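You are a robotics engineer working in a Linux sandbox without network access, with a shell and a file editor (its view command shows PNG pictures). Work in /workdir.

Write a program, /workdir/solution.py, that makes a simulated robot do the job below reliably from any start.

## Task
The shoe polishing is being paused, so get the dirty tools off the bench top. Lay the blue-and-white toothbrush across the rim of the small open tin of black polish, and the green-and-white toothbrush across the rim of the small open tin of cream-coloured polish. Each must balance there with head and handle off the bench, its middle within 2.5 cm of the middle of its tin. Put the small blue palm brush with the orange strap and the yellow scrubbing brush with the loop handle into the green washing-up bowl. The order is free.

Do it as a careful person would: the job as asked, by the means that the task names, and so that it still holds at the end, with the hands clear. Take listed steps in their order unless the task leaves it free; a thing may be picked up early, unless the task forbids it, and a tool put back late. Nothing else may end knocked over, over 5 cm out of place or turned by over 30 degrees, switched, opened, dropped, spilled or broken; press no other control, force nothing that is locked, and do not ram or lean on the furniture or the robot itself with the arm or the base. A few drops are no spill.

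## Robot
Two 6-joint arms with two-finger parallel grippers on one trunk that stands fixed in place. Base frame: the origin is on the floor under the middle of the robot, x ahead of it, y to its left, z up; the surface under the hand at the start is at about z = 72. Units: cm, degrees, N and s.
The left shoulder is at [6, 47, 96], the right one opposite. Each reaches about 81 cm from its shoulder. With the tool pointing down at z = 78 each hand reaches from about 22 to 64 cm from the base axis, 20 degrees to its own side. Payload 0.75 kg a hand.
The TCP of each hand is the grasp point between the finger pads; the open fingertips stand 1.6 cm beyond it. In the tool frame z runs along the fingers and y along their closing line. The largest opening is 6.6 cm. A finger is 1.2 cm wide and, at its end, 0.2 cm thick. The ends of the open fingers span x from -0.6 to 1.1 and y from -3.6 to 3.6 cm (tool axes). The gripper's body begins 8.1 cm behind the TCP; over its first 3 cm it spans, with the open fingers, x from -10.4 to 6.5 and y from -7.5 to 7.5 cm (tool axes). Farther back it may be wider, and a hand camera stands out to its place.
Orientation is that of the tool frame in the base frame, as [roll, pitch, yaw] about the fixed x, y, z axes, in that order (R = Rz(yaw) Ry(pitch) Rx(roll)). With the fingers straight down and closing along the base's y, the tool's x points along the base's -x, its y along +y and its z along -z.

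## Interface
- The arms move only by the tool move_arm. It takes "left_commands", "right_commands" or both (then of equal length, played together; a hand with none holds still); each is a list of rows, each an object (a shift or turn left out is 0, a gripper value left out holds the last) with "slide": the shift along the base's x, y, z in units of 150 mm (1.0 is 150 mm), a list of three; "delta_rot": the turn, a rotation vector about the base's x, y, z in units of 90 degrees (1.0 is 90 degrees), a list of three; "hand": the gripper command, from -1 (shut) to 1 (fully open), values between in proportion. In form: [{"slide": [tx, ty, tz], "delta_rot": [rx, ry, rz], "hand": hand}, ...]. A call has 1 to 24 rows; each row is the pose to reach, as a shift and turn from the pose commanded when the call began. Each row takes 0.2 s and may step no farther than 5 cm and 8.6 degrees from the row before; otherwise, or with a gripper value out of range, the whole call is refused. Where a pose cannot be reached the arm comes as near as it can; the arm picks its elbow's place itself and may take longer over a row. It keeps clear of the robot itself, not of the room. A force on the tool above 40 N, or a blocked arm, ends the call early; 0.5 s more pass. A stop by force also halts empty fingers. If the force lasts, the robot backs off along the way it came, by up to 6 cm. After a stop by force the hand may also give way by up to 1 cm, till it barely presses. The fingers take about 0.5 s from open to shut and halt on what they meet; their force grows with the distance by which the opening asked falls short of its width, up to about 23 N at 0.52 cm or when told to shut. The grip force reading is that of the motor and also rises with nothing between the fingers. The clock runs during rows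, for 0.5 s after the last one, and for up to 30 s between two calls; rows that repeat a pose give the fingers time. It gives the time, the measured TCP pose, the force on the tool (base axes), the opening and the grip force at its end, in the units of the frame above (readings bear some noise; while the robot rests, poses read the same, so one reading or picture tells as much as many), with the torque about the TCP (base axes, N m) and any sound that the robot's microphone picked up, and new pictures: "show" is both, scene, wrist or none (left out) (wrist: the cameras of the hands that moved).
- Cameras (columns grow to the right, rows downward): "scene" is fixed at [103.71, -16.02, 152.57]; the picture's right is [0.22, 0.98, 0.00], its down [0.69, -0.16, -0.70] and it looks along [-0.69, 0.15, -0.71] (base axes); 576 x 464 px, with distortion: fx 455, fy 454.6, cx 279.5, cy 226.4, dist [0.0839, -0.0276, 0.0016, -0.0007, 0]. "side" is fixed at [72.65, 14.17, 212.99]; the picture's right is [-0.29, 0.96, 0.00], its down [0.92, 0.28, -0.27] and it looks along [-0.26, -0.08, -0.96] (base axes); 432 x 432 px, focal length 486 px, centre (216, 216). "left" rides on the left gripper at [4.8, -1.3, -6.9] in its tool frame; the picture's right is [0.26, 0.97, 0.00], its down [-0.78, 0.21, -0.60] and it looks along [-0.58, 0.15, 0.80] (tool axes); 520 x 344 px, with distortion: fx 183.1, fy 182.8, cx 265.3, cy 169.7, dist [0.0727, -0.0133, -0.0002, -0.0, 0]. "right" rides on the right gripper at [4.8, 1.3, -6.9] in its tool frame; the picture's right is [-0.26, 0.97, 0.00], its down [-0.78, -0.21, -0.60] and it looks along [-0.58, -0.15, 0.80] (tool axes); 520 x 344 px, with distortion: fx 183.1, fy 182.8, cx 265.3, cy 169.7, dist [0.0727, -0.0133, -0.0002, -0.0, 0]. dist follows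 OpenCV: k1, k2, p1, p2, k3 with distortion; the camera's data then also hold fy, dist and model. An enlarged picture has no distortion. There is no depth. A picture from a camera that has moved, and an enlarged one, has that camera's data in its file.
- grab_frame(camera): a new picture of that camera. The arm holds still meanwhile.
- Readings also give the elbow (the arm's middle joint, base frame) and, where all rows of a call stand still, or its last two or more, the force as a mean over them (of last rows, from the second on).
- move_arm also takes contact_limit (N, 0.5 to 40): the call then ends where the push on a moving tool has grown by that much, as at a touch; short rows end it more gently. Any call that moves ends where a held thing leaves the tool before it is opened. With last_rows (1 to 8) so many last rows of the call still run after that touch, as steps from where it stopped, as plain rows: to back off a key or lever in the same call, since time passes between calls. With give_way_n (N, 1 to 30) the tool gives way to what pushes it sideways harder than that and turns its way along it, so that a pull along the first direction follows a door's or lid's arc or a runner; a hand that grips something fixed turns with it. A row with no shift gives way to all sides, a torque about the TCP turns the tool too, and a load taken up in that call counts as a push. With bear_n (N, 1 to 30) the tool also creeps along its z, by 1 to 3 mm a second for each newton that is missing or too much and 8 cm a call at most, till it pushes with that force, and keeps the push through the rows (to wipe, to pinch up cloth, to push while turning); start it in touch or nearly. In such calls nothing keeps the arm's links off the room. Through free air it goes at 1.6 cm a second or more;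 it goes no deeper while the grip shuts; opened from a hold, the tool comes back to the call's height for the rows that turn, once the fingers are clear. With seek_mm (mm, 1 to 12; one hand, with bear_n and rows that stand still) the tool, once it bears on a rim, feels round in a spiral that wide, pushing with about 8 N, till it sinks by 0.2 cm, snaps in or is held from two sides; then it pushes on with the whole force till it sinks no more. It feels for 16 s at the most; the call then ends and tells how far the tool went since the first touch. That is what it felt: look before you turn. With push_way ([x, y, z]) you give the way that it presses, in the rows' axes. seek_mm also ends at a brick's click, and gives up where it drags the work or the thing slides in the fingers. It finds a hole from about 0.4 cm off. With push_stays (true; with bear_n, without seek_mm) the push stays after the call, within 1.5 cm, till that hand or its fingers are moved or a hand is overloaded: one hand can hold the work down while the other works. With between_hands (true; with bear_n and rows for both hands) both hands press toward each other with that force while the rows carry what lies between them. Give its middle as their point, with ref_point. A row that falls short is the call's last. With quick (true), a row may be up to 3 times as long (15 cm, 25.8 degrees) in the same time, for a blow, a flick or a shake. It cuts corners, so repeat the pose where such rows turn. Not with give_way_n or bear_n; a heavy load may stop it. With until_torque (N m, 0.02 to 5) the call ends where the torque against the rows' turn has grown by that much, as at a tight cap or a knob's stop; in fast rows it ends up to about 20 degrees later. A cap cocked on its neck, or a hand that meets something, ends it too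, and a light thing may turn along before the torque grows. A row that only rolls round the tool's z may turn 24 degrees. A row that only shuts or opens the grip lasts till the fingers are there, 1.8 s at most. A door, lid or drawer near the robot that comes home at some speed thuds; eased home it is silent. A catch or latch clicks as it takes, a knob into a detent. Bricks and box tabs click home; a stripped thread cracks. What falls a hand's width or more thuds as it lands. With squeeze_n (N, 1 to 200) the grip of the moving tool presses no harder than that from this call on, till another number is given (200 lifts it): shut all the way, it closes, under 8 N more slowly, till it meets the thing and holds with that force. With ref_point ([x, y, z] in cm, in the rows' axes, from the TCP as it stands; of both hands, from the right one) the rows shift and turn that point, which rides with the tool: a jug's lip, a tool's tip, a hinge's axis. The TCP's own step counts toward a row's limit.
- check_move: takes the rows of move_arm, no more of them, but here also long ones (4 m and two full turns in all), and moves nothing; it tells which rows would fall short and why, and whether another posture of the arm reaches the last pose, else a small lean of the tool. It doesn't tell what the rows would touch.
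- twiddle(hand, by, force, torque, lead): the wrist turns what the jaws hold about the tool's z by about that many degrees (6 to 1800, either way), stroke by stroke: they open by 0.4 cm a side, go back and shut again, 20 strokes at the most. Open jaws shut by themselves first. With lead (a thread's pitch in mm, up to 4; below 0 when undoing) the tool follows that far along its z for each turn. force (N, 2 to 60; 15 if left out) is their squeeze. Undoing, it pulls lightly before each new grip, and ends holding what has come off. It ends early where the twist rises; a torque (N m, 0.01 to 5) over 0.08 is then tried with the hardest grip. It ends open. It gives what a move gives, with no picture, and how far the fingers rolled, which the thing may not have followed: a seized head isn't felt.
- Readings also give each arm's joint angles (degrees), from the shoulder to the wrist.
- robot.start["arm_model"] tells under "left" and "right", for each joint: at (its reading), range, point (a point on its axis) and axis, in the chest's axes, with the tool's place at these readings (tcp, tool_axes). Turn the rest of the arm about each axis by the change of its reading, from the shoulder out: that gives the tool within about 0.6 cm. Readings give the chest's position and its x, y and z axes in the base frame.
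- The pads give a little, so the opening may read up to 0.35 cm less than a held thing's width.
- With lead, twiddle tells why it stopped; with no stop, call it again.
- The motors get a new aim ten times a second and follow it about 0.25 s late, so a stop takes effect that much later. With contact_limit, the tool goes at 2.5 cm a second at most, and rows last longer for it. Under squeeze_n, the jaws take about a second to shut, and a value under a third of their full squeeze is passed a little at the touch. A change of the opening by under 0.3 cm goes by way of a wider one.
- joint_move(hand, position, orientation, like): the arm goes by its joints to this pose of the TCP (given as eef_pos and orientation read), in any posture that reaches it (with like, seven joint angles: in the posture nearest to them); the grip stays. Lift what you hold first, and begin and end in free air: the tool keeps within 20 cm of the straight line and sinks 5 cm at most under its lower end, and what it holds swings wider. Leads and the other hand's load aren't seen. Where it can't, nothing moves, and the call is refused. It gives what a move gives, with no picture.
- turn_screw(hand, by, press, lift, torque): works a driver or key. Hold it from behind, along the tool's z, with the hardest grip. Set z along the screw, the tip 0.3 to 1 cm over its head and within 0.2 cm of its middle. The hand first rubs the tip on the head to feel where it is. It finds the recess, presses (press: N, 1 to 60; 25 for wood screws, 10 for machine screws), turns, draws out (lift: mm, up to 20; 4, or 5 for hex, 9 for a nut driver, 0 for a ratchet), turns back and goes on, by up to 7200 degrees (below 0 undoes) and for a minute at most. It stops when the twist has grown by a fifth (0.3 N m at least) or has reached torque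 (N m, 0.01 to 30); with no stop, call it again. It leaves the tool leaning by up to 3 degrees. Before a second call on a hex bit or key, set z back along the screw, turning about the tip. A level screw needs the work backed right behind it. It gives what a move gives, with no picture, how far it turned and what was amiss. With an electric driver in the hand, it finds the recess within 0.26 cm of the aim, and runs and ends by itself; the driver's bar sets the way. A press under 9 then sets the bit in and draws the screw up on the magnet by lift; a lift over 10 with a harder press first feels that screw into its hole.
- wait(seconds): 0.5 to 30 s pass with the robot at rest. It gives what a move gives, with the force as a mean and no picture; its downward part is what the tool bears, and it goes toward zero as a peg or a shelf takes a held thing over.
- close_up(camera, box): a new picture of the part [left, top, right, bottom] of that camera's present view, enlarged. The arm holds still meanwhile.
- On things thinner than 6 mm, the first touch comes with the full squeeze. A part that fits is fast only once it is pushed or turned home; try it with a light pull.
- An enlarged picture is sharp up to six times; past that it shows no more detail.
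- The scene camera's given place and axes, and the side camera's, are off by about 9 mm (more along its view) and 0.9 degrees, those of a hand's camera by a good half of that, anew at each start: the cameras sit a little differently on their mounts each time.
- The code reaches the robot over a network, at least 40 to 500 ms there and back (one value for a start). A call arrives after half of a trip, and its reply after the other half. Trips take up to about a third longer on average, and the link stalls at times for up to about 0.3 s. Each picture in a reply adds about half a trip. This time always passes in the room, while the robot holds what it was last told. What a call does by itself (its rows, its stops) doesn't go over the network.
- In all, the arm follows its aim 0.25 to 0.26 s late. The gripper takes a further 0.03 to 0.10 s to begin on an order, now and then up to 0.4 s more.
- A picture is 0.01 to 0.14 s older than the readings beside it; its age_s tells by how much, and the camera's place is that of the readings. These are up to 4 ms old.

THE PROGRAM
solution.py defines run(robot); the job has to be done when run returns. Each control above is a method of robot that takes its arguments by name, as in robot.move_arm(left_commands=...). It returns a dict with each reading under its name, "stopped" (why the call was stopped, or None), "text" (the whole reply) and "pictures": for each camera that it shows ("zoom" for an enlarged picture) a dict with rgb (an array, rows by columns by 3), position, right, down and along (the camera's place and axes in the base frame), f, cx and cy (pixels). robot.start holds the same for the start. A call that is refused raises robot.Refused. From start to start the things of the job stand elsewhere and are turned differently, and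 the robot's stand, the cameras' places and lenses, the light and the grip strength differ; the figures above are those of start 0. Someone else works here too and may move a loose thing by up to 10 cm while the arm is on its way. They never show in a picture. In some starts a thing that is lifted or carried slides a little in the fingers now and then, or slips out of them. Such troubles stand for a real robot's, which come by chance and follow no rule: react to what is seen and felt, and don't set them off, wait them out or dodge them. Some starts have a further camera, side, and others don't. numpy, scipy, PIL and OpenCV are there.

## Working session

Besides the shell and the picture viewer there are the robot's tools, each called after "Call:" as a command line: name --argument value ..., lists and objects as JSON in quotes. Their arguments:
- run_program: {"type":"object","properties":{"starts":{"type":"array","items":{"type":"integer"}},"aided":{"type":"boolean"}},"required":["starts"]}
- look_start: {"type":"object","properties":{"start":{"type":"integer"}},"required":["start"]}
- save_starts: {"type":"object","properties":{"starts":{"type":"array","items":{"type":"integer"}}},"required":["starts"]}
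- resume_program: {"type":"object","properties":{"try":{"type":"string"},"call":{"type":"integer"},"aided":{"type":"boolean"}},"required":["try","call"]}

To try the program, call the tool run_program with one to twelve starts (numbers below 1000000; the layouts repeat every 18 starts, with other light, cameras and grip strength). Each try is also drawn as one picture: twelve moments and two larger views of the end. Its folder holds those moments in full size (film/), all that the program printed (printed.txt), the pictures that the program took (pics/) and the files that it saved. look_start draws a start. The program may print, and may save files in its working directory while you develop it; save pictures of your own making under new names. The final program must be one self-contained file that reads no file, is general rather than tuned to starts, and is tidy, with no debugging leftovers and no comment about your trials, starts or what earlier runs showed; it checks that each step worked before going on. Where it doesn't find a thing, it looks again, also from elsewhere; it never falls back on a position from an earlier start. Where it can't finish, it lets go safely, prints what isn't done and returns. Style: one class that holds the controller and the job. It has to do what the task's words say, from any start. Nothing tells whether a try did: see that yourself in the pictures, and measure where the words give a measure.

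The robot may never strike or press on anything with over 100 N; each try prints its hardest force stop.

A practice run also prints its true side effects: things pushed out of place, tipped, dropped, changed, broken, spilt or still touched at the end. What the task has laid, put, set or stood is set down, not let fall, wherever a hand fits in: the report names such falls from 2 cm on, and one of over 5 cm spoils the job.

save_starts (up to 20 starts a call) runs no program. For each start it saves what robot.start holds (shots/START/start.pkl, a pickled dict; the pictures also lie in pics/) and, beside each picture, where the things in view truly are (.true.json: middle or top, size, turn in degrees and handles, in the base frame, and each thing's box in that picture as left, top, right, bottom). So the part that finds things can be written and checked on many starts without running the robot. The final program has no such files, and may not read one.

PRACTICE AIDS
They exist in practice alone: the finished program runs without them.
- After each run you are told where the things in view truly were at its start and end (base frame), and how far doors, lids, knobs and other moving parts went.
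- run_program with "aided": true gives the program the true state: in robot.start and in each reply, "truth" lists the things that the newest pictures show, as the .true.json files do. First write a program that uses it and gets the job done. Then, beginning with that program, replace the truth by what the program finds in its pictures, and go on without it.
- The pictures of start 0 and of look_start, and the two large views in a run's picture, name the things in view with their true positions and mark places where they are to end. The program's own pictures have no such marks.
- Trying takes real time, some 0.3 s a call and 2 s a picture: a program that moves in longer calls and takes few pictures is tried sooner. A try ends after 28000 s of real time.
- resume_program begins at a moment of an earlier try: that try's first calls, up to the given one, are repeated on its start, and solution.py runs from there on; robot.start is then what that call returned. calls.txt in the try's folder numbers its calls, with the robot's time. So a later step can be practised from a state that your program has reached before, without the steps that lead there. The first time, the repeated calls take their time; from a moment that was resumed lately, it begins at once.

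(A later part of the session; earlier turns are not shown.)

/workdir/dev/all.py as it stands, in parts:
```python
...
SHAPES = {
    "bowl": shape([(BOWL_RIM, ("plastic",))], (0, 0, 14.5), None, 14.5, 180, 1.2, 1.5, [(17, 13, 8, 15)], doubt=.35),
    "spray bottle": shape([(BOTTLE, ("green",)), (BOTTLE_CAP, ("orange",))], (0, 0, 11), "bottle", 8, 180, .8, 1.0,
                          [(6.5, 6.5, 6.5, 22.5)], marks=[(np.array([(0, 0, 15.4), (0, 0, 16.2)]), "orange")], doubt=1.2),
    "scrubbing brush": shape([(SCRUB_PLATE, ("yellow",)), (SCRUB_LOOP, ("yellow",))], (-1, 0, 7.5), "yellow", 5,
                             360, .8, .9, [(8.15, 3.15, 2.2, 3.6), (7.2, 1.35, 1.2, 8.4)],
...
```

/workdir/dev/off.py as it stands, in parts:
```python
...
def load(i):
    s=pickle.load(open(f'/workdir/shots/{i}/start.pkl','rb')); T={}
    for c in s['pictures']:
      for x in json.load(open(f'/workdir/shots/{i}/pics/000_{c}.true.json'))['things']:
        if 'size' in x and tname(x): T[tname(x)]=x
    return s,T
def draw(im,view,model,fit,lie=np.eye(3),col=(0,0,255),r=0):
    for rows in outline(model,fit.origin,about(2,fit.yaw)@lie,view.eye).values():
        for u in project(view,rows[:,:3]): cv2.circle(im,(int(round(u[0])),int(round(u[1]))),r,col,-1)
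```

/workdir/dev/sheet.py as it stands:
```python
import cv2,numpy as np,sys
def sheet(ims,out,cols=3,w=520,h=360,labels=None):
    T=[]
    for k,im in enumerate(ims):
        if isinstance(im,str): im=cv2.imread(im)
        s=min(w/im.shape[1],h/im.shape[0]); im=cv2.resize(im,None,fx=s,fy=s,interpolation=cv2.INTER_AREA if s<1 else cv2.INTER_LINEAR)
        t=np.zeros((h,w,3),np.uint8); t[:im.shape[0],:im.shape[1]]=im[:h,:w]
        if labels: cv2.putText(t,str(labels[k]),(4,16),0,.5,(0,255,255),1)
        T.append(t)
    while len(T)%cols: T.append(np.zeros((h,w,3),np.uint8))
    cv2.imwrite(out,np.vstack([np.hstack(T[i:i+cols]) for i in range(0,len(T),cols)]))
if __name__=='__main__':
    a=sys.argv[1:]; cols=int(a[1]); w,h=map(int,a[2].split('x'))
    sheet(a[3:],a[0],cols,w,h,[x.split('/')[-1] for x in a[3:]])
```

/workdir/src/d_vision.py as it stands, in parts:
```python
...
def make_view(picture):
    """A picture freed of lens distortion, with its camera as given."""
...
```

```bash
cd /workdir; cat runs/005_start0/printed.txt | cut -c1-190 | head -290
```

```text
  #0 seen scene bowl [38.92 -3.69 72.  ] -4 q0.83 v1.00 c1.00  err [ 0.12 -0.69] 1 tilt 0 z [72.0, 87.0] [0. 0. 0. 0. 0. 0.]
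  #0 seen scene scrubbing brush [ 33.51 -34.25  72.  ] 315 q0.93 v1.00 c0.99  err [ 0.81 -0.65] 2 tilt 0 z [72.0, 80.4] [0. 0. 0. 0. 0. 0.]
  #0 seen scene palm brush [34.25 38.97 72.  ] 154 q0.88 v1.00 c0.64  err [ 0.25 -1.13] 2 tilt 0 z [72.0, 74.9] [0. 0. 0. 0. 0. 0.]
  #0 seen scene blue toothbrush [41.85 25.08 72.  ] 271 q0.88 v1.00 c1.00  err [ 0.25 -0.82] 1 tilt 0 z [72.0, 73.7] [0. 0. 0. 0. 0. 0.]
  #0 seen scene green toothbrush [ 43.76 -40.55  72.  ] 271 q0.77 v1.00 c0.80  err [ 0.86 -0.45] 1 tilt 0 z [72.0, 73.7] [0. 0. 0. 0. 0. 0.]
  #0 seen scene black tin [48.11 37.37 72.  ] 0 q0.82 v1.00 c1.00  err [ 0.11 -0.93] 0 tilt 0 z [72.0, 74.0] [0. 0. 0. 0. 0. 0.]
  #0 seen scene cream tin [ 55.04 -29.54  72.  ] 0 q0.92 v1.00 c1.00  err [ 0.74 -0.34] 0 tilt 0 z [72.0, 74.0] [0. 0. 0. 0. 0. 0.]
      #1 t11.7 l n15 d[ 5.43 35.95  0.44] ->[33.09, 44.99, 106.26] F[5.9, -1.3, -0.3] w6.61 
      #3 t16.4 r n16 d[  5.34 -36.2   -2.27] ->[33.15, -44.95, 106.13] F[12.1, 2.9, 6.2] w6.59 
  #4 seen right spray bottle [ 57.72 -51.76  72.  ] 118 q0.67 v1.00 c0.88  err [ 0.72 -0.76] 8 tilt 0 z [72.0, 94.5] [-0.12 -1.93 -1.03  0.04  0.05  0.01]
PLAN palm brush left bowl cost 4.7 take 2.4 [-0.39  0.    1.85] [ 0.53 -0.   -0.85] [44.96 -6.65 72.5 ] 326
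      #5 t19.6 l n2 d[0 0 0] ->[33.07, 45.0, 106.3] F[4.6, -0.8, -0.4] w6.61 
      #6 t22.6 l n11 d[  5.83  -7.34 -20.81] ->[38.58, 37.78, 85.68] F[-12.7, 3.9, 1.1] w6.61 
  #7 seen left palm brush [34.32 40.17 72.  ] 152 q0.85 v1.00 c0.83  err [0.34 0.05] -1 tilt 0 z [72.0, 74.9] [-0.06  0.06 -0.57  0.04 -0.05 -0.02]
      #8 t25.1 l n6 d[-3.93  2.21 -7.82] ->[34.9, 39.92, 78.3] F[2.5, -1.5, 5.2] w6.61 
  #9 seen left palm brush [34.15 40.08 72.  ] 150 q0.86 v1.00 c0.84  err [0.21 0.01] -1 tilt 0 z [72.0, 74.9] [-0.28  0.45 -0.16  0.09  0.02  0.02]
      #10 t27.1 l n3 d[-0.36  0.09  0.  ] ->[34.34, 40.16, 78.11] F[-10.4, 3.6, 4.3] w6.61 
      #11 t28.4 l n3 d[ 0.2  -0.15  0.  ] ->[34.47, 39.98, 78.1] F[-10.1, 4.5, 3.3] w6.61 
      #12 t30.1 l n5 d[ 0.07  0.03 -3.5 ] ->[34.49, 39.97, 74.76] F[-3.4, 1.6, 6.5] w6.61 
      #13 t31.4 l n3 d[ 0.05  0.04 -0.35] ->[34.45, 40.0, 74.41] F[-8.7, 1.3, 7.7] w6.61 
      #14 t32.7 l n3 d[ 0.09  0.01 -0.35] ->[34.58, 40.09, 74.12] F[-9.1, 2.3, 6.8] w6.61 
      #15 t34.0 l n3 d[-0.04 -0.08 -0.35] ->[34.6, 40.09, 73.77] F[-9.8, 3.4, 5.8] w6.61 
      #16 t35.3 l n3 d[-0.06 -0.08 -0.35] ->[34.54, 40.0, 73.47] F[-7.5, 2.3, 9.3] w6.61 
      #17 t36.6 l n3 d[-0.    0.01 -0.16] ->[34.55, 40.0, 73.43] F[-6.3, 2.5, 13.7] w6.58 
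  #17 touch None
      #18 t38.5 l n2 d[0 0 0] ->[34.65, 40.31, 73.41] F[0.8, 2.5, 11.3] w4.66 
  #19 load True tcp in thing [-0.48  0.28  1.95] z [ 0.53 -0.01 -0.85] y [ 0.01 -1.    0.01] err [0.19 0.14] -0 tilt 0 z [72.0, 74.9]
      #20 t40.5 l n5 d[0. 0. 4.] ->[34.45, 39.96, 75.98] F[10.9, -2.7, -10.9] w4.63 
      #21 t41.8 l n3 d[0.2  0.35 1.44] ->[34.63, 40.15, 77.46] F[9.9, -4.2, -10.3] w4.63 
  picked, width 4.63
  spot cost 2.5 [44.93 -6.64 72.5 ] 326
      #22 t46.0 l n10 d[ 0.  0. 14.] ->[34.68, 40.2, 91.42] F[0.7, -0.2, -9.2] w4.63 
      #23 t51.1 l n22 d[ 13.63 -29.98   0.08] ->[48.47, 10.51, 91.99] F[-11.8, 12.3, -0.2] w4.57 
      #24 t53.6 l n9 d[ -3.66 -16.25   0.46] ->[44.98, -5.67, 92.25] F[-16.1, 24.1, -2.9] w4.57 
  #25 load False tcp in thing [-0.48  0.28  1.95] z [ 0.53 -0.01 -0.85] y [ 0.01 -1.    0.01] err [-0.24 -0.47] -0 tilt 3 z [90.7, 94.1]
  #25 seen left bowl [37.47 -4.34 72.  ] -5 q0.64 v0.36 c1.00  err [ 0.28 -0.24] 1 tilt 0 z [72.0, 87.0] [ 0.45 -0.56 -0.65  0.04  0.07  0.25]
  spot cost 1.0 [44.8  -6.67 72.5 ] 326
      #26 t57.1 l n3 d[-0.52 -0.51  0.  ] ->[44.48, -6.17, 89.58] F[17.2, -26.6, -1.8] w4.57 
      #27 t58.9 l n5 d[-0.01 -0.01 -3.5 ] ->[44.28, -6.39, 86.75] F[12.2, -20.3, -2.6] w4.57 
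      #28 t60.5 l n5 d[ 0.19  0.21 -3.5 ] ->[44.41, -6.27, 85.29] F[2.7, -5.1, 3.7] w4.57 
      #29 t61.9 l n3 d[-0.    0.    1.43] ->[44.25, -6.0, 85.09] F[-4.8, 6.6, -3.9] w4.57 
  #29 touch 11.027622239995864
!! #29 set_down RuntimeError the palm brush met something on its way down
  spot cost 0.9 [44.8  -6.67 72.5 ] 326
      #30 t64.9 l n5 d[ 0.22 -0.18  7.17] ->[44.45, -6.16, 91.0] F[-0.7, 0.6, -9.0] w4.57 
  #31 load False tcp in thing [-0.48  0.28  1.95] z [ 0.53 -0.01 -0.85] y [ 0.01 -1.    0.01] err [-0.14 -0.42] -0 tilt 1 z [89.7, 92.8]
  #31 NOT SEEN left bowl (14,)
  #32 seen scene bowl [38.58 -2.85 72.  ] 174 q0.80 v0.78 c1.00  err [ 0.18 -0.17] 0 tilt 0 z [72.0, 87.0] [ 0.27  0.08 -0.39  0.06 -0.06  0.11]
  spot cost 0.9 [44.71 -6.64 72.5 ] 325
      #33 t69.5 l n5 d[-0.06  0.   -3.5 ] ->[44.37, -6.32, 88.35] F[12.6, -19.1, -1.2] w4.57 
      #34 t71.2 l n5 d[ 0.03  0.16 -3.5 ] ->[44.56, -6.27, 86.95] F[-6.1, 10.5, 1.7] w4.57 
      #35 t72.9 l n5 d[-0.16  0.11 -3.5 ] ->[44.47, -6.0, 83.4] F[-3.8, 8.7, 3.6] w4.57 
      #36 t74.7 l n5 d[-0.07 -0.16 -3.5 ] ->[44.34, -6.13, 79.93] F[-5.4, 10.3, 3.7] w4.57 
      #37 t76.4 l n5 d[ 0.06 -0.03 -3.5 ] ->[44.4, -6.21, 76.63] F[1.4, -3.4, 4.2] w4.57 
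      #38 t77.9 l n4 d[ 0.    0.05 -1.24] ->[44.24, -6.0, 75.01] F[-11.9, 17.5, 4.4] w4.57 
      #39 t79.2 l n3 d[ 0.16 -0.16 -0.35] ->[44.35, -6.18, 74.7] F[-11.3, 18.6, 4.9] w4.57 
      #40 t80.5 l n3 d[ 0.05  0.02 -0.35] ->[44.37, -6.16, 74.31] F[-11.4, 17.6, 6.6] w4.57 
      #41 t81.8 l n3 d[ 0.03  0.   -0.35] ->[44.6, -6.23, 74.14] F[-3.9, 6.3, 5.4] w4.57 
      #42 t83.1 l n3 d[-0.2   0.07 -0.35] ->[44.66, -6.17, 74.05] F[-5.5, 10.0, 8.1] w4.57 
      #43 t84.4 l n3 d[-0.26  0.01 -0.35] ->[44.67, -6.19, 74.03] F[-7.8, 14.4, 10.4] w4.57 
      #44 t85.7 l n3 d[-0.    0.    0.54] ->[44.66, -6.19, 74.03] F[5.9, -7.3, 1.7] w4.57 
  #44 touch -0.26226178005615
      #45 t87.8 l n2 d[0 0 0] ->[44.67, -6.26, 74.09] F[5.3, -9.2, 0.1] w6.59 
      #46 t91.0 l n12 d[-0.  0. 18.] ->[44.2, -5.89, 88.78] F[0.2, 0.5, -8.1] w6.59 
      #47 t92.5 l n4 d[ 0.48 -0.37  3.32] ->[44.79, -6.6, 92.43] F[-0.6, 2.3, -7.6] w6.59 
  #48 NOT SEEN left palm brush (14,)
!! #48 place LookupError palm brush
      #49 t98.2 l n22 d[-10.69  15.09   6.27] ->[34.19, 8.03, 100.19] F[13.6, -20.6, 5.3] w6.59 
      #50 t100.1 l n6 d[ 0.02 -0.37  1.14] ->[34.28, 7.7, 101.34] F[14.4, -21.7, 6.5] w6.59 
  #51 seen left palm brush [45.74 -5.27 72.5 ] 144 q0.91 v1.00 c0.61  err [0.64 0.73] -1 tilt 0 z [72.4, 75.3] [0.78 1.39 0.6  0.02 0.06 0.11]
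== #51 palm brush done t 100.1 cpu 20
PLAN scrubbing brush right bowl cost 0.4 take 0.0 [-0.2  0.   7.1] [ 0.  0. -1.] [34.54 -2.77 72.5 ] 41
      #52 t104.8 l n16 d[-1.33 37.33  4.61] ->[33.17, 45.41, 107.29] F[11.5, -2.6, 3.0] w6.59 
      #53 t105.9 r n2 d[0 0 0] ->[32.97, -45.09, 106.31] F[1.2, 0.4, -0.5] w6.59 
      #54 t108.7 r n10 d[  0.03  11.69 -14.24] ->[32.82, -33.53, 92.26] F[-1.0, -0.9, 5.1] w6.59 
  #55 seen right scrubbing brush [ 33.02 -34.02  72.  ] 313 q0.89 v0.91 c0.99  err [ 0.41 -0.04] 1 tilt 0 z [72.0, 80.4] [ 0.   -2.05 -0.9   0.1   0.2  -0.03]
      #56 t111.4 r n6 d[ 0.15 -0.2  -9.12] ->[32.99, -33.67, 83.35] F[1.1, 2.8, 6.9] w6.59 
  #57 seen right scrubbing brush [ 32.72 -33.64  72.  ] 312 q0.87 v0.83 c1.00  err [ 0.25 -0.06] 0 tilt 0 z [72.0, 80.4] [ 0.12 -1.71 -0.99  0.2   0.14  0.01]
      #58 t113.4 r n3 d[-0.31 -0.07  0.  ] ->[32.82, -33.87, 83.15] F[5.0, 0.6, 4.0] w6.59 
      #59 t115.1 r n5 d[-0.14  0.13 -2.93] ->[32.78, -33.72, 80.54] F[2.7, 0.6, 7.6] w6.59 
      #60 t116.4 r n3 d[-0.1  -0.02 -0.35] ->[32.56, -33.83, 80.15] F[-5.0, -4.4, 3.5] w6.59 
      #61 t117.7 r n3 d[ 0.13  0.09 -0.35] ->[32.46, -33.76, 79.71] F[-5.2, -2.5, 6.1] w6.59 
      #62 t119.0 r n3 d[ 0.23  0.02 -0.35] ->[32.7, -33.66, 79.39] F[-4.1, -2.8, 5.6] w6.59 
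      #63 t120.3 r n3 d[-0.01 -0.07 -0.27] ->[32.87, -33.54, 79.2] F[1.0, 1.4, 6.6] w6.59 
  #63 touch None
      #64 t121.8 r n2 d[0 0 0] ->[32.85, -33.56, 79.18] F[-0.3, -1.2, 6.5] w2.24 
  #65 load True tcp in thing [-0.5   0.15  7.16] z [ 0.01  0.01 -1.  ] y [-0.01  1.    0.01] err [ 0.3  -0.51] 0 tilt 0 z [72.0, 80.4]
      #66 t123.9 r n5 d[ 0. -0.  4.] ->[32.05, -34.01, 81.98] F[-1.5, 0.0, -12.4] w2.24 
      #67 t125.2 r n3 d[0.8  0.45 1.2 ] ->[32.91, -33.61, 83.21] F[-1.6, 0.1, -12.8] w2.24 
  picked, width 2.24
  spot cost 0.4 [34.45 -2.86 72.5 ] 40
      #68 t128.1 r n10 d[ 0. -0. 14.] ->[33.48, -33.37, 97.03] F[1.6, 0.7, -10.7] w2.24 
      #69 t132.0 r n16 d[ 0.51 30.07  0.65] ->[34.19, -3.37, 98.07] F[-15.2, -22.4, -8.3] w2.24 
  #70 load True tcp in thing [-0.74  0.11  7.16] z [ 0.01  0.01 -1.  ] y [0.   1.   0.01] err [0.62 0.14] 0 tilt 2 z [90.9, 99.6]
  #70 seen right bowl [39.13 -3.21 72.  ] -4 q0.78 v0.32 c1.00  err [ 0.26 -0.31] 0 tilt 0 z [72.0, 87.0] [ 0.22 -1.41 -0.79  0.13  0.11 -0.02]
  spot cost 0.1 [34.47 -2.86 72.5 ] 40
      #71 t134.5 r n5 d[-0.32 -0.06 -3.5 ] ->[33.88, -3.46, 94.23] F[7.2, 9.4, 3.2] w2.21 
      #72 t136.2 r n5 d[-0.01  0.04 -3.5 ] ->[33.8, -3.42, 91.46] F[0.4, -2.1, 3.2] w2.21 
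      #73 t137.9 r n5 d[ 0.07 -0.   -3.5 ] ->[33.88, -3.1, 88.12] F[2.0, 2.1, 5.2] w2.21 
      #74 t139.6 r n5 d[-0.01 -0.32 -3.5 ] ->[33.76, -3.51, 84.63] F[1.9, 4.2, 5.0] w2.21 
      #75 t141.3 r n5 d[ 0.11  0.09 -3.5 ] ->[33.85, -3.36, 81.14] F[2.3, 3.4, 4.4] w2.21 
      #76 t142.7 r n3 d[ 0.02 -0.05 -0.37] ->[33.79, -3.5, 80.62] F[2.9, 4.5, 4.4] w2.21 
      #77 t144.0 r n3 d[ 0.08  0.09 -0.35] ->[33.89, -3.33, 80.41] F[1.6, 3.6, 4.8] w2.21 
      #78 t145.3 r n3 d[-0.02 -0.08 -0.35] ->[33.75, -3.53, 79.73] F[-7.3, -10.0, 2.5] w2.21 
      #79 t146.6 r n3 d[ 0.12  0.12 -0.35] ->[33.8, -3.55, 79.33] F[-12.3, -16.8, 1.7] w2.21 
      #80 t147.9 r n3 d[ 0.07  0.14 -0.35] ->[33.93, -3.39, 79.2] F[-5.2, -6.9, 6.8] w2.21 
      #81 t149.2 r n3 d[-0.06 -0.02 -0.35] ->[34.06, -3.24, 79.19] F[2.6, 2.1, 8.8] w2.21 
      #82 t150.5 r n3 d[0.   0.   0.39] ->[34.06, -3.24, 79.19] F[-3.4, -5.3, 3.9] w2.21 
  #82 touch -0.47826460098285395
      #83 t152.2 r n2 d[0 0 0] ->[34.06, -3.24, 79.18] F[3.4, 5.4, 0.8] w4.40 
      #84 t155.4 r n12 d[ 0.  0. 18.] ->[33.97, -3.31, 94.93] F[-0.2, -0.2, -8.9] w4.40 
      #85 t156.7 r n3 d[0.09 0.08 2.25] ->[34.15, -3.19, 97.23] F[0.2, 0.8, -8.5] w4.40 
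  #86 seen right scrubbing brush [34.22 -3.1  72.5 ] 40 q0.93 v0.89 c0.99  err [ 0.32 -0.5 ] 0 tilt 0 z [72.4, 80.8] [ 0.05 -1.17 -0.85  0.1   0.1  -0.01]
== #86 scrubbing brush done t 156.7 cpu 22
PLAN blue toothbrush left black tin cost 0.0 take 0.0 [-1.3  0.   1.6] [ 0.  0. -1.] [48.2 37.8 74. ] 290
      #87 t161.7 r n18 d[ -1.28 -41.95   8.75] ->[33.23, -45.03, 108.03] F[10.1, 2.2, 2.3] w4.40 
      #88 t163.0 l n2 d[0 0 0] ->[32.87, 45.47, 107.45] F[2.3, 0.9, -0.5] w3.78 
      #89 t167.0 l n16 d[  8.85 -18.18 -20.92] ->[41.32, 27.1, 86.81] F[-10.2, 7.1, 1.6] w3.78 
  #90 seen left blue toothbrush [41.8 25.8 72. ] 270 q0.87 v0.91 c0.99  err [ 0.16 -0.01] 0 tilt 0 z [72.0, 73.7] [-0.03  0.63 -0.08  0.01 -0.02  0.04]
      #91 t169.7 l n6 d[ 0.44  0.12 -9.25] ->[41.96, 27.18, 77.73] F[2.5, -1.6, 5.9] w3.78 
  #92 seen left blue toothbrush [41.7 25.8 72. ] 270 q0.89 v0.86 c1.00  err [ 0.13 -0.04] -0 tilt 0 z [72.0, 73.7] [-0.23  0.66 -0.09  0.02  0.03  0.01]
      #93 t171.6 l n3 d[-0.26 -0.03  0.  ] ->[41.78, 27.24, 77.67] F[-1.5, 2.1, 2.8] w3.78 
      #94 t173.3 l n5 d[-0.08 -0.09 -2.98] ->[41.58, 27.09, 74.79] F[-4.0, 3.0, 5.4] w3.78 
      #95 t174.6 l n3 d[ 0.12  0.06 -0.35] ->[41.45, 27.1, 74.38] F[-7.4, 2.8, 6.2] w3.78 
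      #96 t175.9 l n3 d[ 0.25  0.05 -0.35] ->[41.88, 27.11, 74.18] F[-0.4, 0.1, 4.8] w3.78 
      #97 t177.3 l n3 d[-0.18  0.04 -0.35] ->[41.7, 27.35, 73.72] F[-10.8, 6.2, 5.4] w3.78 
      #98 t178.6 l n3 d[-0.   -0.2  -0.35] ->[41.71, 27.3, 73.61] F[-5.9, 5.0, 12.4] w3.67 
      #99 t179.9 l n3 d[-0.01 -0.15 -0.35] ->[41.84, 27.31, 73.61] F[-4.0, 3.7, 17.4] w3.89 
      #100 t181.2 l n3 d[ 0.   -0.    0.41] ->[41.84, 27.31, 73.62] F[-6.0, 6.7, 12.3] w3.89 
  #100 touch 0.01712043051149692
      #101 t182.2 l n2 d[0 0 0] ->[41.75, 27.2, 73.62] F[0.9, 0.3, -0.6] w1.28 stopped in row 1 (left hand): the force on the tool passed its limit at 40 N (the readings are from after the s
!! #101 pick RuntimeError stopped in row 1 (left hand): the force on the tool passed its limit at 40 N (the readings are from after the stop); the commanded pose is now the measured one
      #102 t183.5 l n2 d[0 0 0] ->[41.82, 27.14, 73.65] F[5.3, -3.9, -0.2] w3.74 
      #103 t185.2 l n5 d[ 0. -0.  4.] ->[41.45, 27.36, 76.57] F[5.4, -2.7, -9.7] w3.75 
      #104 t186.5 l n3 d[ 0.37 -0.22  1.08] ->[41.77, 27.19, 77.67] F[6.5, -2.5, -8.6] w3.75 
PLAN blue toothbrush left black tin cost 0.0 take 0.0 [-1.3  0.   1.6] [ 0.  0. -1.] [48.2  37.76 74.  ] 290
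      #105 t187.6 l n2 d[0 0 0] ->[41.78, 27.18, 77.69] F[6.5, -2.3, -9.0] w3.75 
      #106 t189.6 l n6 d[-0.08 -0.03  8.9 ] ->[41.92, 27.04, 86.59] F[0.0, -0.4, -9.4] w3.75 
  #107 seen left blue toothbrush [41.88 25.81 72.  ] 271 q0.87 v0.91 c0.99  err [ 0.03 -0.04] 0 tilt 0 z [72.0, 73.7] [-0.3   0.99 -0.22  0.    0.02  0.01]
      #108 t192.3 l n6 d[-0.2  0.1 -9. ] ->[42.18, 26.94, 79.47] F[2.6, -0.8, 5.1] w3.75 
  #109 seen left blue toothbrush [41.76 25.62 72.  ] 270 q0.85 v0.85 c0.99  err [ 0.04 -0.08] 0 tilt 0 z [72.0, 73.7] [-0.39  0.89 -0.37 -0.04  0.09 -0.05]
      #110 t194.2 l n3 d[-0.45  0.08  0.  ] ->[41.46, 27.25, 79.06] F[-9.5, 5.8, 2.6] w3.75 
      #111 t195.5 l n3 d[ 0.27 -0.23  0.  ] ->[41.69, 27.0, 79.06] F[-10.6, 5.6, 2.6] w3.75 
      #112 t197.2 l n5 d[ 0.04  0.02 -3.5 ] ->[41.82, 26.85, 75.52] F[-4.7, 3.9, 6.2] w3.75 
      #113 t198.5 l n3 d[-0.09  0.17 -0.77] ->[41.98, 26.87, 75.02] F[3.1, -0.8, 5.3] w3.75 
      #114 t199.9 l n3 d[-0.25  0.15 -0.35] ->[41.74, 26.95, 74.67] F[2.2, -1.2, 5.5] w3.75 
      #115 t201.2 l n3 d[-0.01  0.07 -0.35] ->[41.59, 27.09, 74.29] F[0.1, -0.4, 5.5] w3.75 
      #116 t202.5 l n3 d[ 0.14 -0.07 -0.35] ->[41.45, 27.2, 73.72] F[-8.6, 4.7, 6.4] w3.75 
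      #117 t203.8 l n3 d[ 0.28 -0.18 -0.35] ->[41.66, 27.07, 73.62] F[-10.4, 6.3, 12.7] w3.81 
      #118 t205.1 l n3 d[ 0.07 -0.05 -0.35] ->[41.74, 27.04, 73.62] F[-17.0, 10.9, 19.3] w3.89 
      #119 t206.4 l n3 d[ 0.   -0.    0.42] ->[41.71, 27.04, 73.63] F[-12.6, 5.8, 11.5] w3.85 
  #119 touch -0.027830607081440917
      #120 t207.3 l n2 d[0 0 0] ->[41.53, 27.01, 73.63] F[0.4, -1.0, 1.4] w3.16 stopped in row 1 (left hand): the force on the tool passed its limit at 40 N (the readings are from after the 
!! #120 pick RuntimeError stopped in row 1 (left hand): the force on the tool passed its limit at 40 N (the readings are from after the stop); the commanded pose is now the measured one
      #121 t208.6 l n2 d[0 0 0] ->[41.62, 27.0, 73.63] F[-1.6, 1.3, -0.5] w5.54 
      #122 t210.3 l n5 d[ 0. -0.  4.] ->[41.33, 27.35, 76.67] F[6.0, -4.7, -9.8] w5.53 
      #123 t211.6 l n3 d[ 0.29 -0.35  0.96] ->[41.62, 27.1, 77.56] F[2.5, -0.4, -8.7] w5.53 
PLAN blue toothbrush left black tin cost 0.0 take 0.0 [-1.3  0.   1.6] [ 0.  0. -1.] [48.21 37.72 74.  ] 290
      #124 t213.3 l n2 d[0 0 0] ->[41.63, 27.03, 77.6] F[4.0, -2.2, -7.1] w3.84 
      #125 t215.3 l n6 d[ 0.1  -0.    9.05] ->[42.04, 26.77, 86.44] F[0.8, 1.2, -9.0] w3.84 
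  #126 seen left blue toothbrush [41.74 25.89 72.  ] 270 q0.87 v0.90 c0.99  err [ 0.04 -0.08] 0 tilt 0 z [72.0, 73.7] [-0.5   0.78 -0.45 -0.03  0.07 -0.04]
      #127 t217.8 l n5 d[-0.31  0.27 -8.8 ] ->[42.39, 26.65, 79.4] F[1.1, -1.5, 5.7] w3.84 
  #128 seen left blue toothbrush [41.7  25.64 72.  ] 270 q0.89 v0.78 c0.99  err [ 0.03 -0.11] 0 tilt 0 z [72.0, 73.7] [-0.59  0.73 -0.57 -0.05  0.13 -0.08]
      #129 t219.9 l n3 d[-0.68  0.3   0.  ] ->[41.74, 27.02, 79.26] F[-0.5, 1.2, 2.6] w3.84 
      #130 t221.6 l n5 d[-0.03 -0.07 -3.5 ] ->[41.34, 27.17, 75.86] F[-2.0, 1.7, 4.6] w3.84 
      #131 t222.9 l n3 d[ 0.37 -0.21 -1.08] ->[41.42, 27.09, 74.72] F[-10.2, 5.3, 5.3] w3.84 
      #132 t224.2 l n3 d[ 0.29 -0.13 -0.35] ->[41.6, 26.93, 74.26] F[-8.9, 5.7, 6.1] w3.84 
      #133 t225.5 l n3 d[ 0.11  0.03 -0.35] ->[41.68, 26.91, 73.89] F[-10.1, 4.3, 5.8] w3.84 
      #134 t226.8 l n3 d[ 0.03  0.05 -0.35] ->[41.77, 26.83, 73.65] F[-7.9, 3.5, 8.3] w3.87 
      #135 t228.1 l n3 d[-0.06  0.13 -0.35] ->[41.81, 26.83, 73.64] F[-2.4, 1.0, 13.5] w3.93 
      #136 t229.4 l n3 d[-0.1   0.13 -0.35] ->[41.8, 26.89, 73.62] F[-6.2, 2.8, 17.0] w3.95 
      #137 t230.7 l n3 d[ 0.   -0.    0.47] ->[41.77, 26.89, 73.62] F[-0.2, -0.7, 8.7] w3.91 
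  #137 touch -0.06159499924937961
      #138 t232.1 l n2 d[0 0 0] ->[41.59, 26.88, 73.61] F[-5.9, 0.7, 9.0] w1.24 
  #139 load True tcp in thing [-0.49 -0.14  1.53] z [ 0. -0. -1.] y [ 0.03  1.   -0.  ] err [0.16 0.63] 2 tilt 1 z [72.0, 73.7]
      #140 t234.2 l n5 d[ 0. -0.  4.] ->[41.25, 27.24, 76.09] F[4.4, -3.1, -9.7] w1.23 
      #141 t235.5 l n3 d[ 0.34 -0.36  1.52] ->[41.71, 27.04, 77.7] F[8.9, -6.2, -7.3] w1.23 
  picked, width 1.23
  spot cost 0.0 [48.2 37.7 74. ] 290
      #142 t237.7 l n7 d[ 6.21 10.94  2.91] ->[47.67, 37.7, 80.5] F[-3.1, 0.5, -6.8] w1.23 
  #143 load True tcp in thing [ 0.48 -0.11  1.53] z [ 0. -0. -1.] y [ 0.  1. -0.] err [-0.49  1.61] -0 tilt 2 z [78.8, 80.6]
  #143 seen left black tin [49.43 44.87 72.  ] 0 q0.84 v0.39 c0.90  err [1.43 6.57] 0 tilt 0 z [72.0, 74.0] [-0.56  0.69 -0.54 -0.04  0.11 -0.07]
  spot cost 0.0 [49.73 44.36 74.  ] 300
      #144 t239.9 l n5 d[2.24 6.07 0.1 ] ->[50.17, 43.62, 81.75] F[-12.3, 0.7, 1.0] w1.23 
  #145 load True tcp in thing [-0.5  -0.07  1.54] z [ 0. -0. -1.] y [ 0.01  1.   -0.  ] err [-0.3   0.63] 1 tilt 1 z [80.0, 82.0]
  #145 seen left black tin [54.32 53.52 72.  ] 0 q0.66 v0.64 c0.96  err [ 6.32 15.22] 0 tilt 0 z [72.0, 74.0] [-0.55  0.68 -0.53 -0.04  0.1  -0.07]
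  spot cost 0.1 [54.88 53.32 74.  ] 340
      #146 t242.2 l n5 d[0.   0.   4.86] ->[49.98, 43.74, 85.04] F[0.7, -0.7, -8.9] w1.23 
      #147 t243.5 l n3 d[ 0.19 -0.12  1.57] ->[50.36, 43.71, 86.53] F[0.8, 1.3, -8.5] w1.23 
      #148 t246.0 l n9 d[4.08 9.62 0.08] ->[54.82, 53.03, 87.93] F[-17.6, -2.9, -0.9] w1.23 
      #149 t247.8 l n5 d[-0.39  0.31 -7.33] ->[54.51, 53.34, 81.07] F[2.4, -0.7, 5.1] w1.23 
  #150 load True tcp in thing [-0.37 -0.04  1.54] z [ 0. -0. -1.] y [-0.01  1.   -0.  ] err [-0.76  0.34] -1 tilt 1 z [79.3, 81.3]
  #150 NOT SEEN left black tin (14,)
  #151 seen scene black tin [48.07 38.11 72.  ] 0 q0.85 v1.00 c1.00  err [ 0.07 -0.19] 0 tilt 0 z [72.0, 74.0] [ 0.12  0.11 -0.43  0.05 -0.1   0.2 ]
  spot cost 0.0 [48.54 37.69 74.  ] 320
      #152 t251.0 l n5 d[0.   0.   5.53] ->[53.82, 53.29, 84.39] F[-0.2, 0.0, -9.2] w1.23 
      #153 t252.3 l n3 d[0.69 0.05 2.21] ->[54.69, 53.4, 86.55] F[0.3, -0.7, -8.8] w1.23 
      #154 t254.6 l n8 d[ -6.45 -15.58   0.05] ->[48.68, 38.32, 87.45] F[16.9, -1.5, -2.0] w1.23 
      #155 t256.4 l n5 d[-0.44 -0.49 -6.86] ->[48.58, 37.7, 82.02] F[3.0, -0.7, 6.3] w1.23 
  #156 load True tcp in thing [-0.78 -0.17  1.56] z [ 0.   -0.01 -1.  ] y [ 0.05  1.   -0.01] err [-0.05  0.33] 2 tilt 2 z [80.1, 82.5]
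  #156 seen left black tin [54.13 48.85 72.  ] 0 q0.61 v1.00 c0.98  err [ 6.13 10.55] 0 tilt 0 z [72.0, 74.0] [-0.5   0.59 -0.46 -0.03  0.07 -0.05]
  spot cost 0.1 [54.72 48.96 74.  ] 10
!! #156 place RuntimeError the black tin isn't where it was
      #157 t258.6 l n5 d[0. 0. 4.] ->[47.94, 37.62, 84.35] F[-0.1, 0.3, -9.4] w1.23 
      #158 t259.9 l n3 d[0.64 0.08 1.67] ->[48.71, 37.55, 85.97] F[-0.1, -0.2, -9.6] w1.23 
  spot cost 0.1 [54.72 48.96 74.  ] 10
      #159 t261.2 l n3 d[0.   0.   0.63] ->[48.73, 37.56, 86.66] F[0.5, 0.4, -8.7] w1.23 
      #160 t263.9 l n10 d[ 5.28 11.03 -0.06] ->[54.12, 48.36, 87.96] F[-15.9, -0.3, -0.5] w1.23 
      #161 t265.6 l n5 d[-0.12  0.24 -7.36] ->[54.15, 48.56, 80.88] F[2.8, -0.6, 4.3] w1.23 
  #162 load False tcp in thing [-0.78 -0.17  1.56] z [ 0.   -0.01 -1.  ] y [ 0.05  1.   -0.01] err [-0.33  0.24] 2 tilt 3 z [79.1, 81.1]
  #162 NOT SEEN left black tin (14,)
  #163 seen scene black tin [48.11 38.05 72.  ] 0 q0.84 v1.00 c1.00  err [ 0.11 -0.25] 0 tilt 0 z [72.0, 74.0] [ 0.14  0.11 -0.43  0.04 -0.16  0.17]
  spot cost 0.0 [48.72 38.04 74.  ] 0
      #164 t268.7 l n5 d[0.   0.   5.72] ->[53.44, 48.62, 84.37] F[-0.2, -0.2, -8.8] w1.23 
      #165 t270.0 l n3 d[ 0.71 -0.06  2.23] ->[54.36, 48.65, 86.64] F[1.0, -0.2, -7.6] w1.23 
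      #166 t272.1 l n7 d[ -6.41 -10.84  -0.04] ->[48.33, 38.0, 87.36] F[16.9, -2.8, -3.1] w1.23 
      #167 t273.9 l n5 d[-0.38 -0.18 -6.77] ->[48.21, 37.76, 82.26] F[2.2, 0.1, 5.9] w1.23 
  #168 load False tcp in thing [-0.78 -0.17  1.56] z [ 0.   -0.01 -1.  ] y [ 0.05  1.   -0.01] err [-0.25  0.16] 3 tilt 3 z [80.2, 82.9]
  #168 NOT SEEN left black tin (14,)
  #169 seen scene black tin [48.3  37.75 72.  ] 0 q0.77 v0.95 c1.00  err [ 0.19 -0.37] -0 tilt 0 z [72.0, 74.0] [ 0.16  0.11 -0.43  0.04 -0.19  0.14]
  spot cost 0.0 [48.8  37.91 74.  ] 0
      #170 t276.9 l n5 d[-0.19 -0.06 -3.5 ] ->[47.62, 37.8, 78.42] F[-11.3, 3.7, 4.0] w1.23 
      #171 t278.4 l n4 d[ 0.4  -0.1  -1.73] ->[48.11, 37.69, 76.68] F[-10.2, 2.5, 6.3] w1.23 
      #172 t279.7 l n3 d[-0.09  0.01 -0.35] ->[48.29, 37.64, 76.55] F[0.0, 0.6, 5.3] w1.23 
      #173 t281.0 l n3 d[-0.27  0.06 -0.35] ->[48.15, 37.65, 76.19] F[-0.9, 0.1, 3.4] w1.23 
      #174 t282.4 l n3 d[-0.13  0.05 -0.35] ->[48.07, 37.67, 75.88] F[2.5, -0.5, 6.0] w1.23 
      #175 t283.6 l n3 d[-0.05  0.03 -0.35] ->[47.94, 37.7, 75.58] F[-1.4, 1.2, 5.9] w1.23 
      #176 t285.0 l n3 d[ 0.08 -0.   -0.35] ->[47.97, 37.69, 75.54] F[-5.8, 2.4, 12.8] w1.23 
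      #177 t286.4 l n3 d[ 0.05  0.01 -0.35] ->[48.04, 37.63, 75.52] F[-10.1, 2.9, 18.8] w1.23 
      #178 t287.7 l n3 d[0.   0.   0.45] ->[48.08, 37.61, 75.54] F[-9.3, 2.9, 9.2] w1.23 
  #178 touch -0.07019194824549402
      #179 t289.9 l n2 d[0 0 0] ->[48.07, 37.61, 75.57] F[-3.3, 0.2, -1.4] w3.42 
      #180 t291.6 l n5 d[0. 0. 5.] ->[47.06, 37.78, 78.42] F[-0.5, 1.4, -8.5] w3.42 
      #181 t292.9 l n3 d[ 1.01 -0.17  2.15] ->[48.1, 37.54, 80.65] F[3.3, -0.3, -7.5] w3.42 
  #182 seen left blue toothbrush [49.32 37.74 74.  ] -3 q0.83 v0.87 c0.99  err [0.12 0.04] 1 tilt 4 z [73.9, 75.7] [-0.43  0.51 -0.38 -0.02  0.04 -0.03]
== #182 blue toothbrush done t 292.9 cpu 29
PLAN green toothbrush right cream tin cost 0.1 take 0.0 [-1.9  0.   1.6] [ 0.  0. -1.] [ 54.41 -29.63  74.  ] 240
      #183 t296.9 l n13 d[-15.09   7.53  25.41] ->[34.08, 44.38, 106.91] F[2.5, -1.3, -7.8] w3.42 
      #184 t298.0 r n2 d[0 0 0] ->[33.1, -45.09, 108.2] F[-4.8, -1.8, -3.7] w3.83 
      #185 t301.9 r n16 d[ 10.02   6.68 -21.63] ->[42.61, -38.67, 86.75] F[-12.1, -3.5, 2.6] w3.83 
  #186 seen right green toothbrush [ 42.99 -39.8   72.  ] 271 q0.88 v0.82 c1.00  err [0.3  0.04] 1 tilt 0 z [72.0, 73.7] [-0.64 -1.53 -0.83  0.15  0.01 -0.01]
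      #187 t304.5 r n6 d[ 0.43  0.47 -9.14] ->[43.65, -37.96, 77.7] F[0.3, -1.6, 5.7] w3.83 
  #188 seen right green toothbrush [ 43.2  -39.93  72.  ] 271 q0.89 v0.74 c1.00  err [0.31 0.08] 1 tilt 0 z [72.0, 73.7] [-0.42 -1.56 -0.74  0.13 -0.05 -0.03]
      #189 t306.4 r n3 d[-0.6  -0.14  0.  ] ->[43.04, -38.16, 77.37] F[0.7, -0.7, 2.2] w3.83 
      #190 t308.1 r n5 d[ 0.01  0.06 -2.64] ->[43.06, -38.1, 75.01] F[1.5, -1.2, 5.7] w3.83 
      #191 t309.4 r n3 d[-0.01  0.   -0.35] ->[42.82, -38.14, 74.61] F[-2.4, -0.4, 5.4] w3.83 
      #192 t310.7 r n3 d[ 0.23  0.04 -0.35] ->[42.71, -38.11, 74.14] F[-10.5, -2.4, 7.3] w3.83 
      #193 t312.0 r n3 d[ 0.34  0.01 -0.35] ->[43.01, -38.01, 73.78] F[-11.0, -1.8, 6.7] w3.83 
      #194 t313.3 r n3 d[ 0.04 -0.09 -0.35] ->[43.05, -38.13, 73.62] F[-11.4, -2.5, 9.7] w3.88 
      #195 t314.6 r n3 d[ 0.    0.03 -0.35] ->[43.1, -38.13, 73.61] F[-11.7, -3.1, 17.0] w3.91 
      #196 t315.9 r n3 d[-0.   -0.    0.37] ->[43.09, -38.13, 73.61] F[-9.9, -2.1, 10.4] w3.91 
  #196 touch -0.022046229403187567
      #197 t317.2 r n2 d[0 0 0] ->[43.09, -38.11, 73.62] F[-11.5, -1.8, 8.2] w1.28 
  #198 load True tcp in thing [-1.68 -0.21  1.59] z [-0.  0. -1.] y [-0.01 -1.   -0.  ] err [0.39 0.3 ] 1 tilt 10 z [71.9, 73.9]
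      #199 t319.4 r n5 d[-0. -0.  4.] ->[42.55, -38.22, 76.05] F[-1.0, 1.3, -10.3] w1.28 
      #200 t320.7 r n3 d[0.54 0.11 1.57] ->[43.28, -38.12, 77.56] F[1.5, -0.4, -9.0] w1.28 
  picked, width 1.28
  spot cost 0.1 [ 54.38 -29.53  74.  ] 240
      #201 t323.1 r n8 d[11.62 10.15  3.06] ->[55.66, -28.15, 81.85] F[-21.2, -9.4, 0.5] w1.28 
  #202 load True tcp in thing [-1.87 -0.18  1.59] z [-0.  0. -1.] y [-0. -1. -0.] err [ 0.53 -0.18] 0 tilt 12 z [80.2, 82.2]
  #202 seen right cream tin [ 54.68 -29.56  72.  ] 0 q0.93 v0.63 c0.97  err [0.36 0.08] -0 tilt 0 z [72.0, 74.0] [ 0.22 -1.65 -0.92  0.18  0.14 -0.02]
  spot cost 0.0 [ 54.36 -29.64  74.  ] 240
      #203 t324.9 r n3 d[-0.63  0.02  0.  ] ->[55.15, -28.04, 81.86] F[-15.2, -5.0, 2.3] w1.28 
      #204 t326.6 r n5 d[-0.12 -0.09 -3.5 ] ->[55.12, -27.92, 78.75] F[4.2, 1.5, 5.4] w1.28 
      #205 t328.1 r n4 d[-0.09 -0.2  -2.04] ->[54.75, -27.96, 76.64] F[2.4, 2.0, 4.9] w1.28 
      #206 t329.5 r n3 d[ 0.28 -0.16 -0.35] ->[54.74, -28.15, 75.92] F[-20.2, -8.0, 3.4] w1.28 
      #207 t330.8 r n3 d[ 0.29  0.03 -0.35] ->[55.1, -28.14, 75.78] F[-7.9, -2.4, 5.2] w1.28 
      #208 t332.1 r n3 d[-0.07  0.02 -0.35] ->[55.24, -28.14, 75.54] F[4.2, 2.0, 5.6] w1.28 
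      #209 t333.4 r n3 d[-0.21  0.02 -0.35] ->[55.23, -28.15, 75.51] F[-8.7, -3.7, 9.1] w1.28 
      #210 t334.7 r n3 d[-0.2   0.03 -0.35] ->[55.23, -28.15, 75.5] F[-8.4, -3.6, 10.5] w1.28 
      #211 t336.0 r n3 d[ 0.   -0.    0.46] ->[55.17, -28.15, 75.49] F[-3.7, -2.5, 6.5] w1.28 
  #211 touch -0.10519301312237417
      #212 t337.9 r n2 d[0 0 0] ->[55.17, -28.12, 75.49] F[-0.4, 0.4, -0.9] w3.50 
      #213 t339.7 r n5 d[ 0. -0.  5.] ->[54.03, -28.52, 77.82] F[7.5, 2.5, -7.3] w3.50 
      #214 t341.0 r n3 d[1.14 0.4  2.67] ->[55.28, -27.94, 80.48] F[9.3, 3.6, -7.1] w3.50 
  #215 seen right green toothbrush [ 54.44 -29.56  74.  ] 240 q0.83 v0.75 c1.00  err [0.54 0.14] 1 tilt 16 z [73.8, 75.8] [ 0.21 -1.61 -0.9   0.16  0.13 -0.02]
== #215 green toothbrush done t 341.0 cpu 31
      #216 t345.8 r n16 d[-22.51 -17.2   25.51] ->[33.7, -44.71, 107.71] F[2.9, 0.8, -6.9] w3.50 
```

View /workdir/runs/005_start0/film.png

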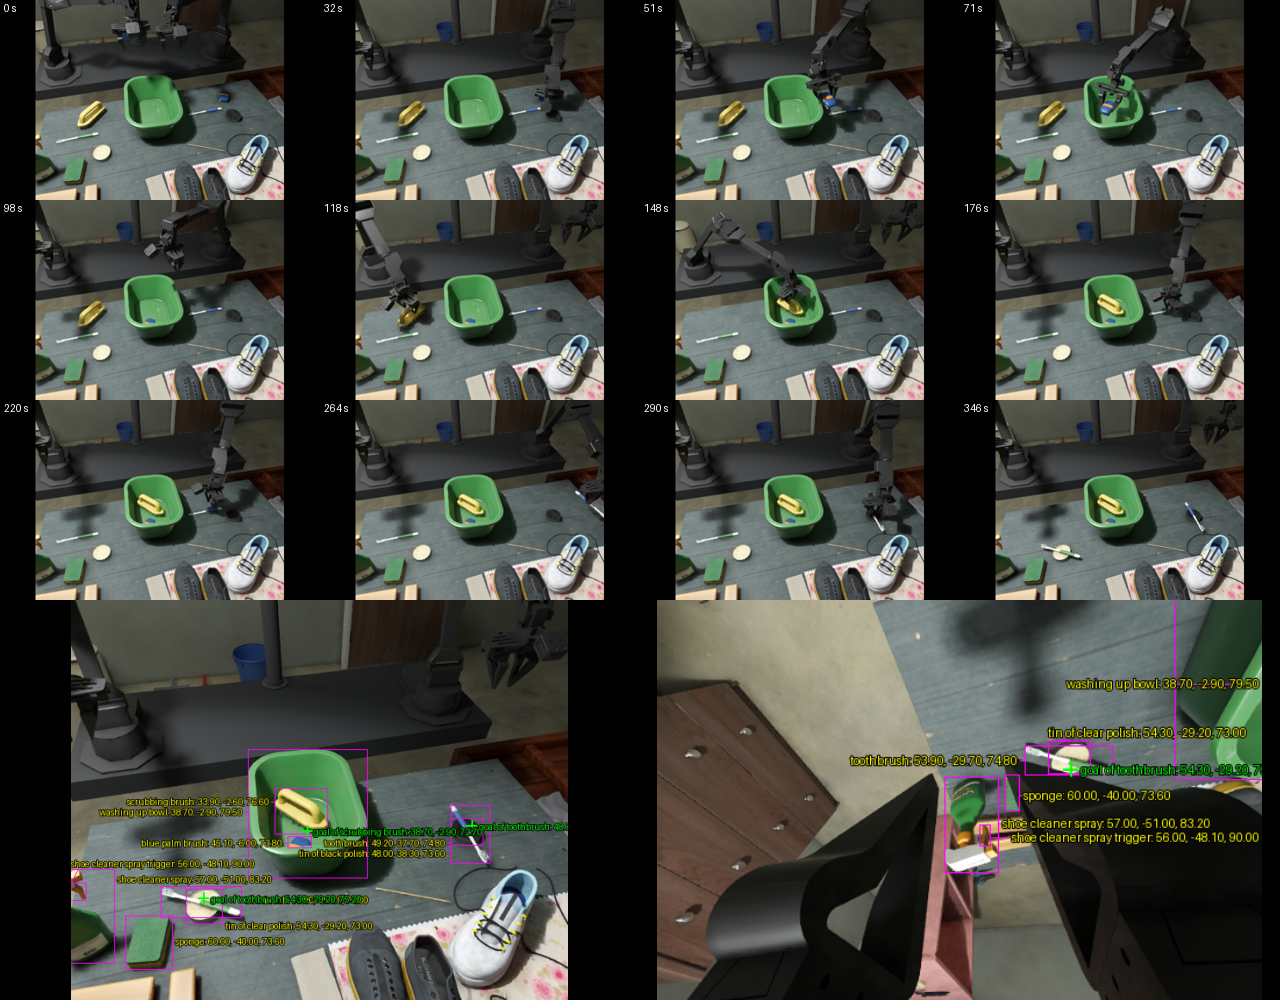

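```bash
cd /workdir/dev; cat > vw.py <<'E'
from off import *
import glob
def run_dir(a): return sorted(glob.glob(f'/workdir/runs/{a}*'))[-1]
def pic(L,k):
    P=L[k][2]['pictures']; return P.get('zoom') or P.get(L[k][1].get('camera')) or P['scene']
if __name__=='__main__':
    ims=[];lab=[]
    for a in sys.argv[1:]:
        if ':' in a: d,a=a.split(':'); L,N=pickle.load(open(run_dir(d)+'/log.pkl','rb'))
        k=int(a); v=make_view(pic(L,k)); im=v.rgb[:,:,::-1].copy()
        for n in N:
            if n[0]==k and n[5] is not None:
                v.eye,v.axes=n[2],n[3]; draw(im,v,SHAPES[n[4]],SimpleNamespace(origin=n[5],yaw=n[6]),n[7],(0,0,255) if n[8] else (0,255,255),1)
        ims.append(im); lab.append(d+' #'+a)
    sheet(ims,'/workdir/dev/a.png',3,560,372,lab)
E
python3 vw.py 005:19 25 31 139 143 145 150 156 168 198 202 70
```

```text
(no output)
```

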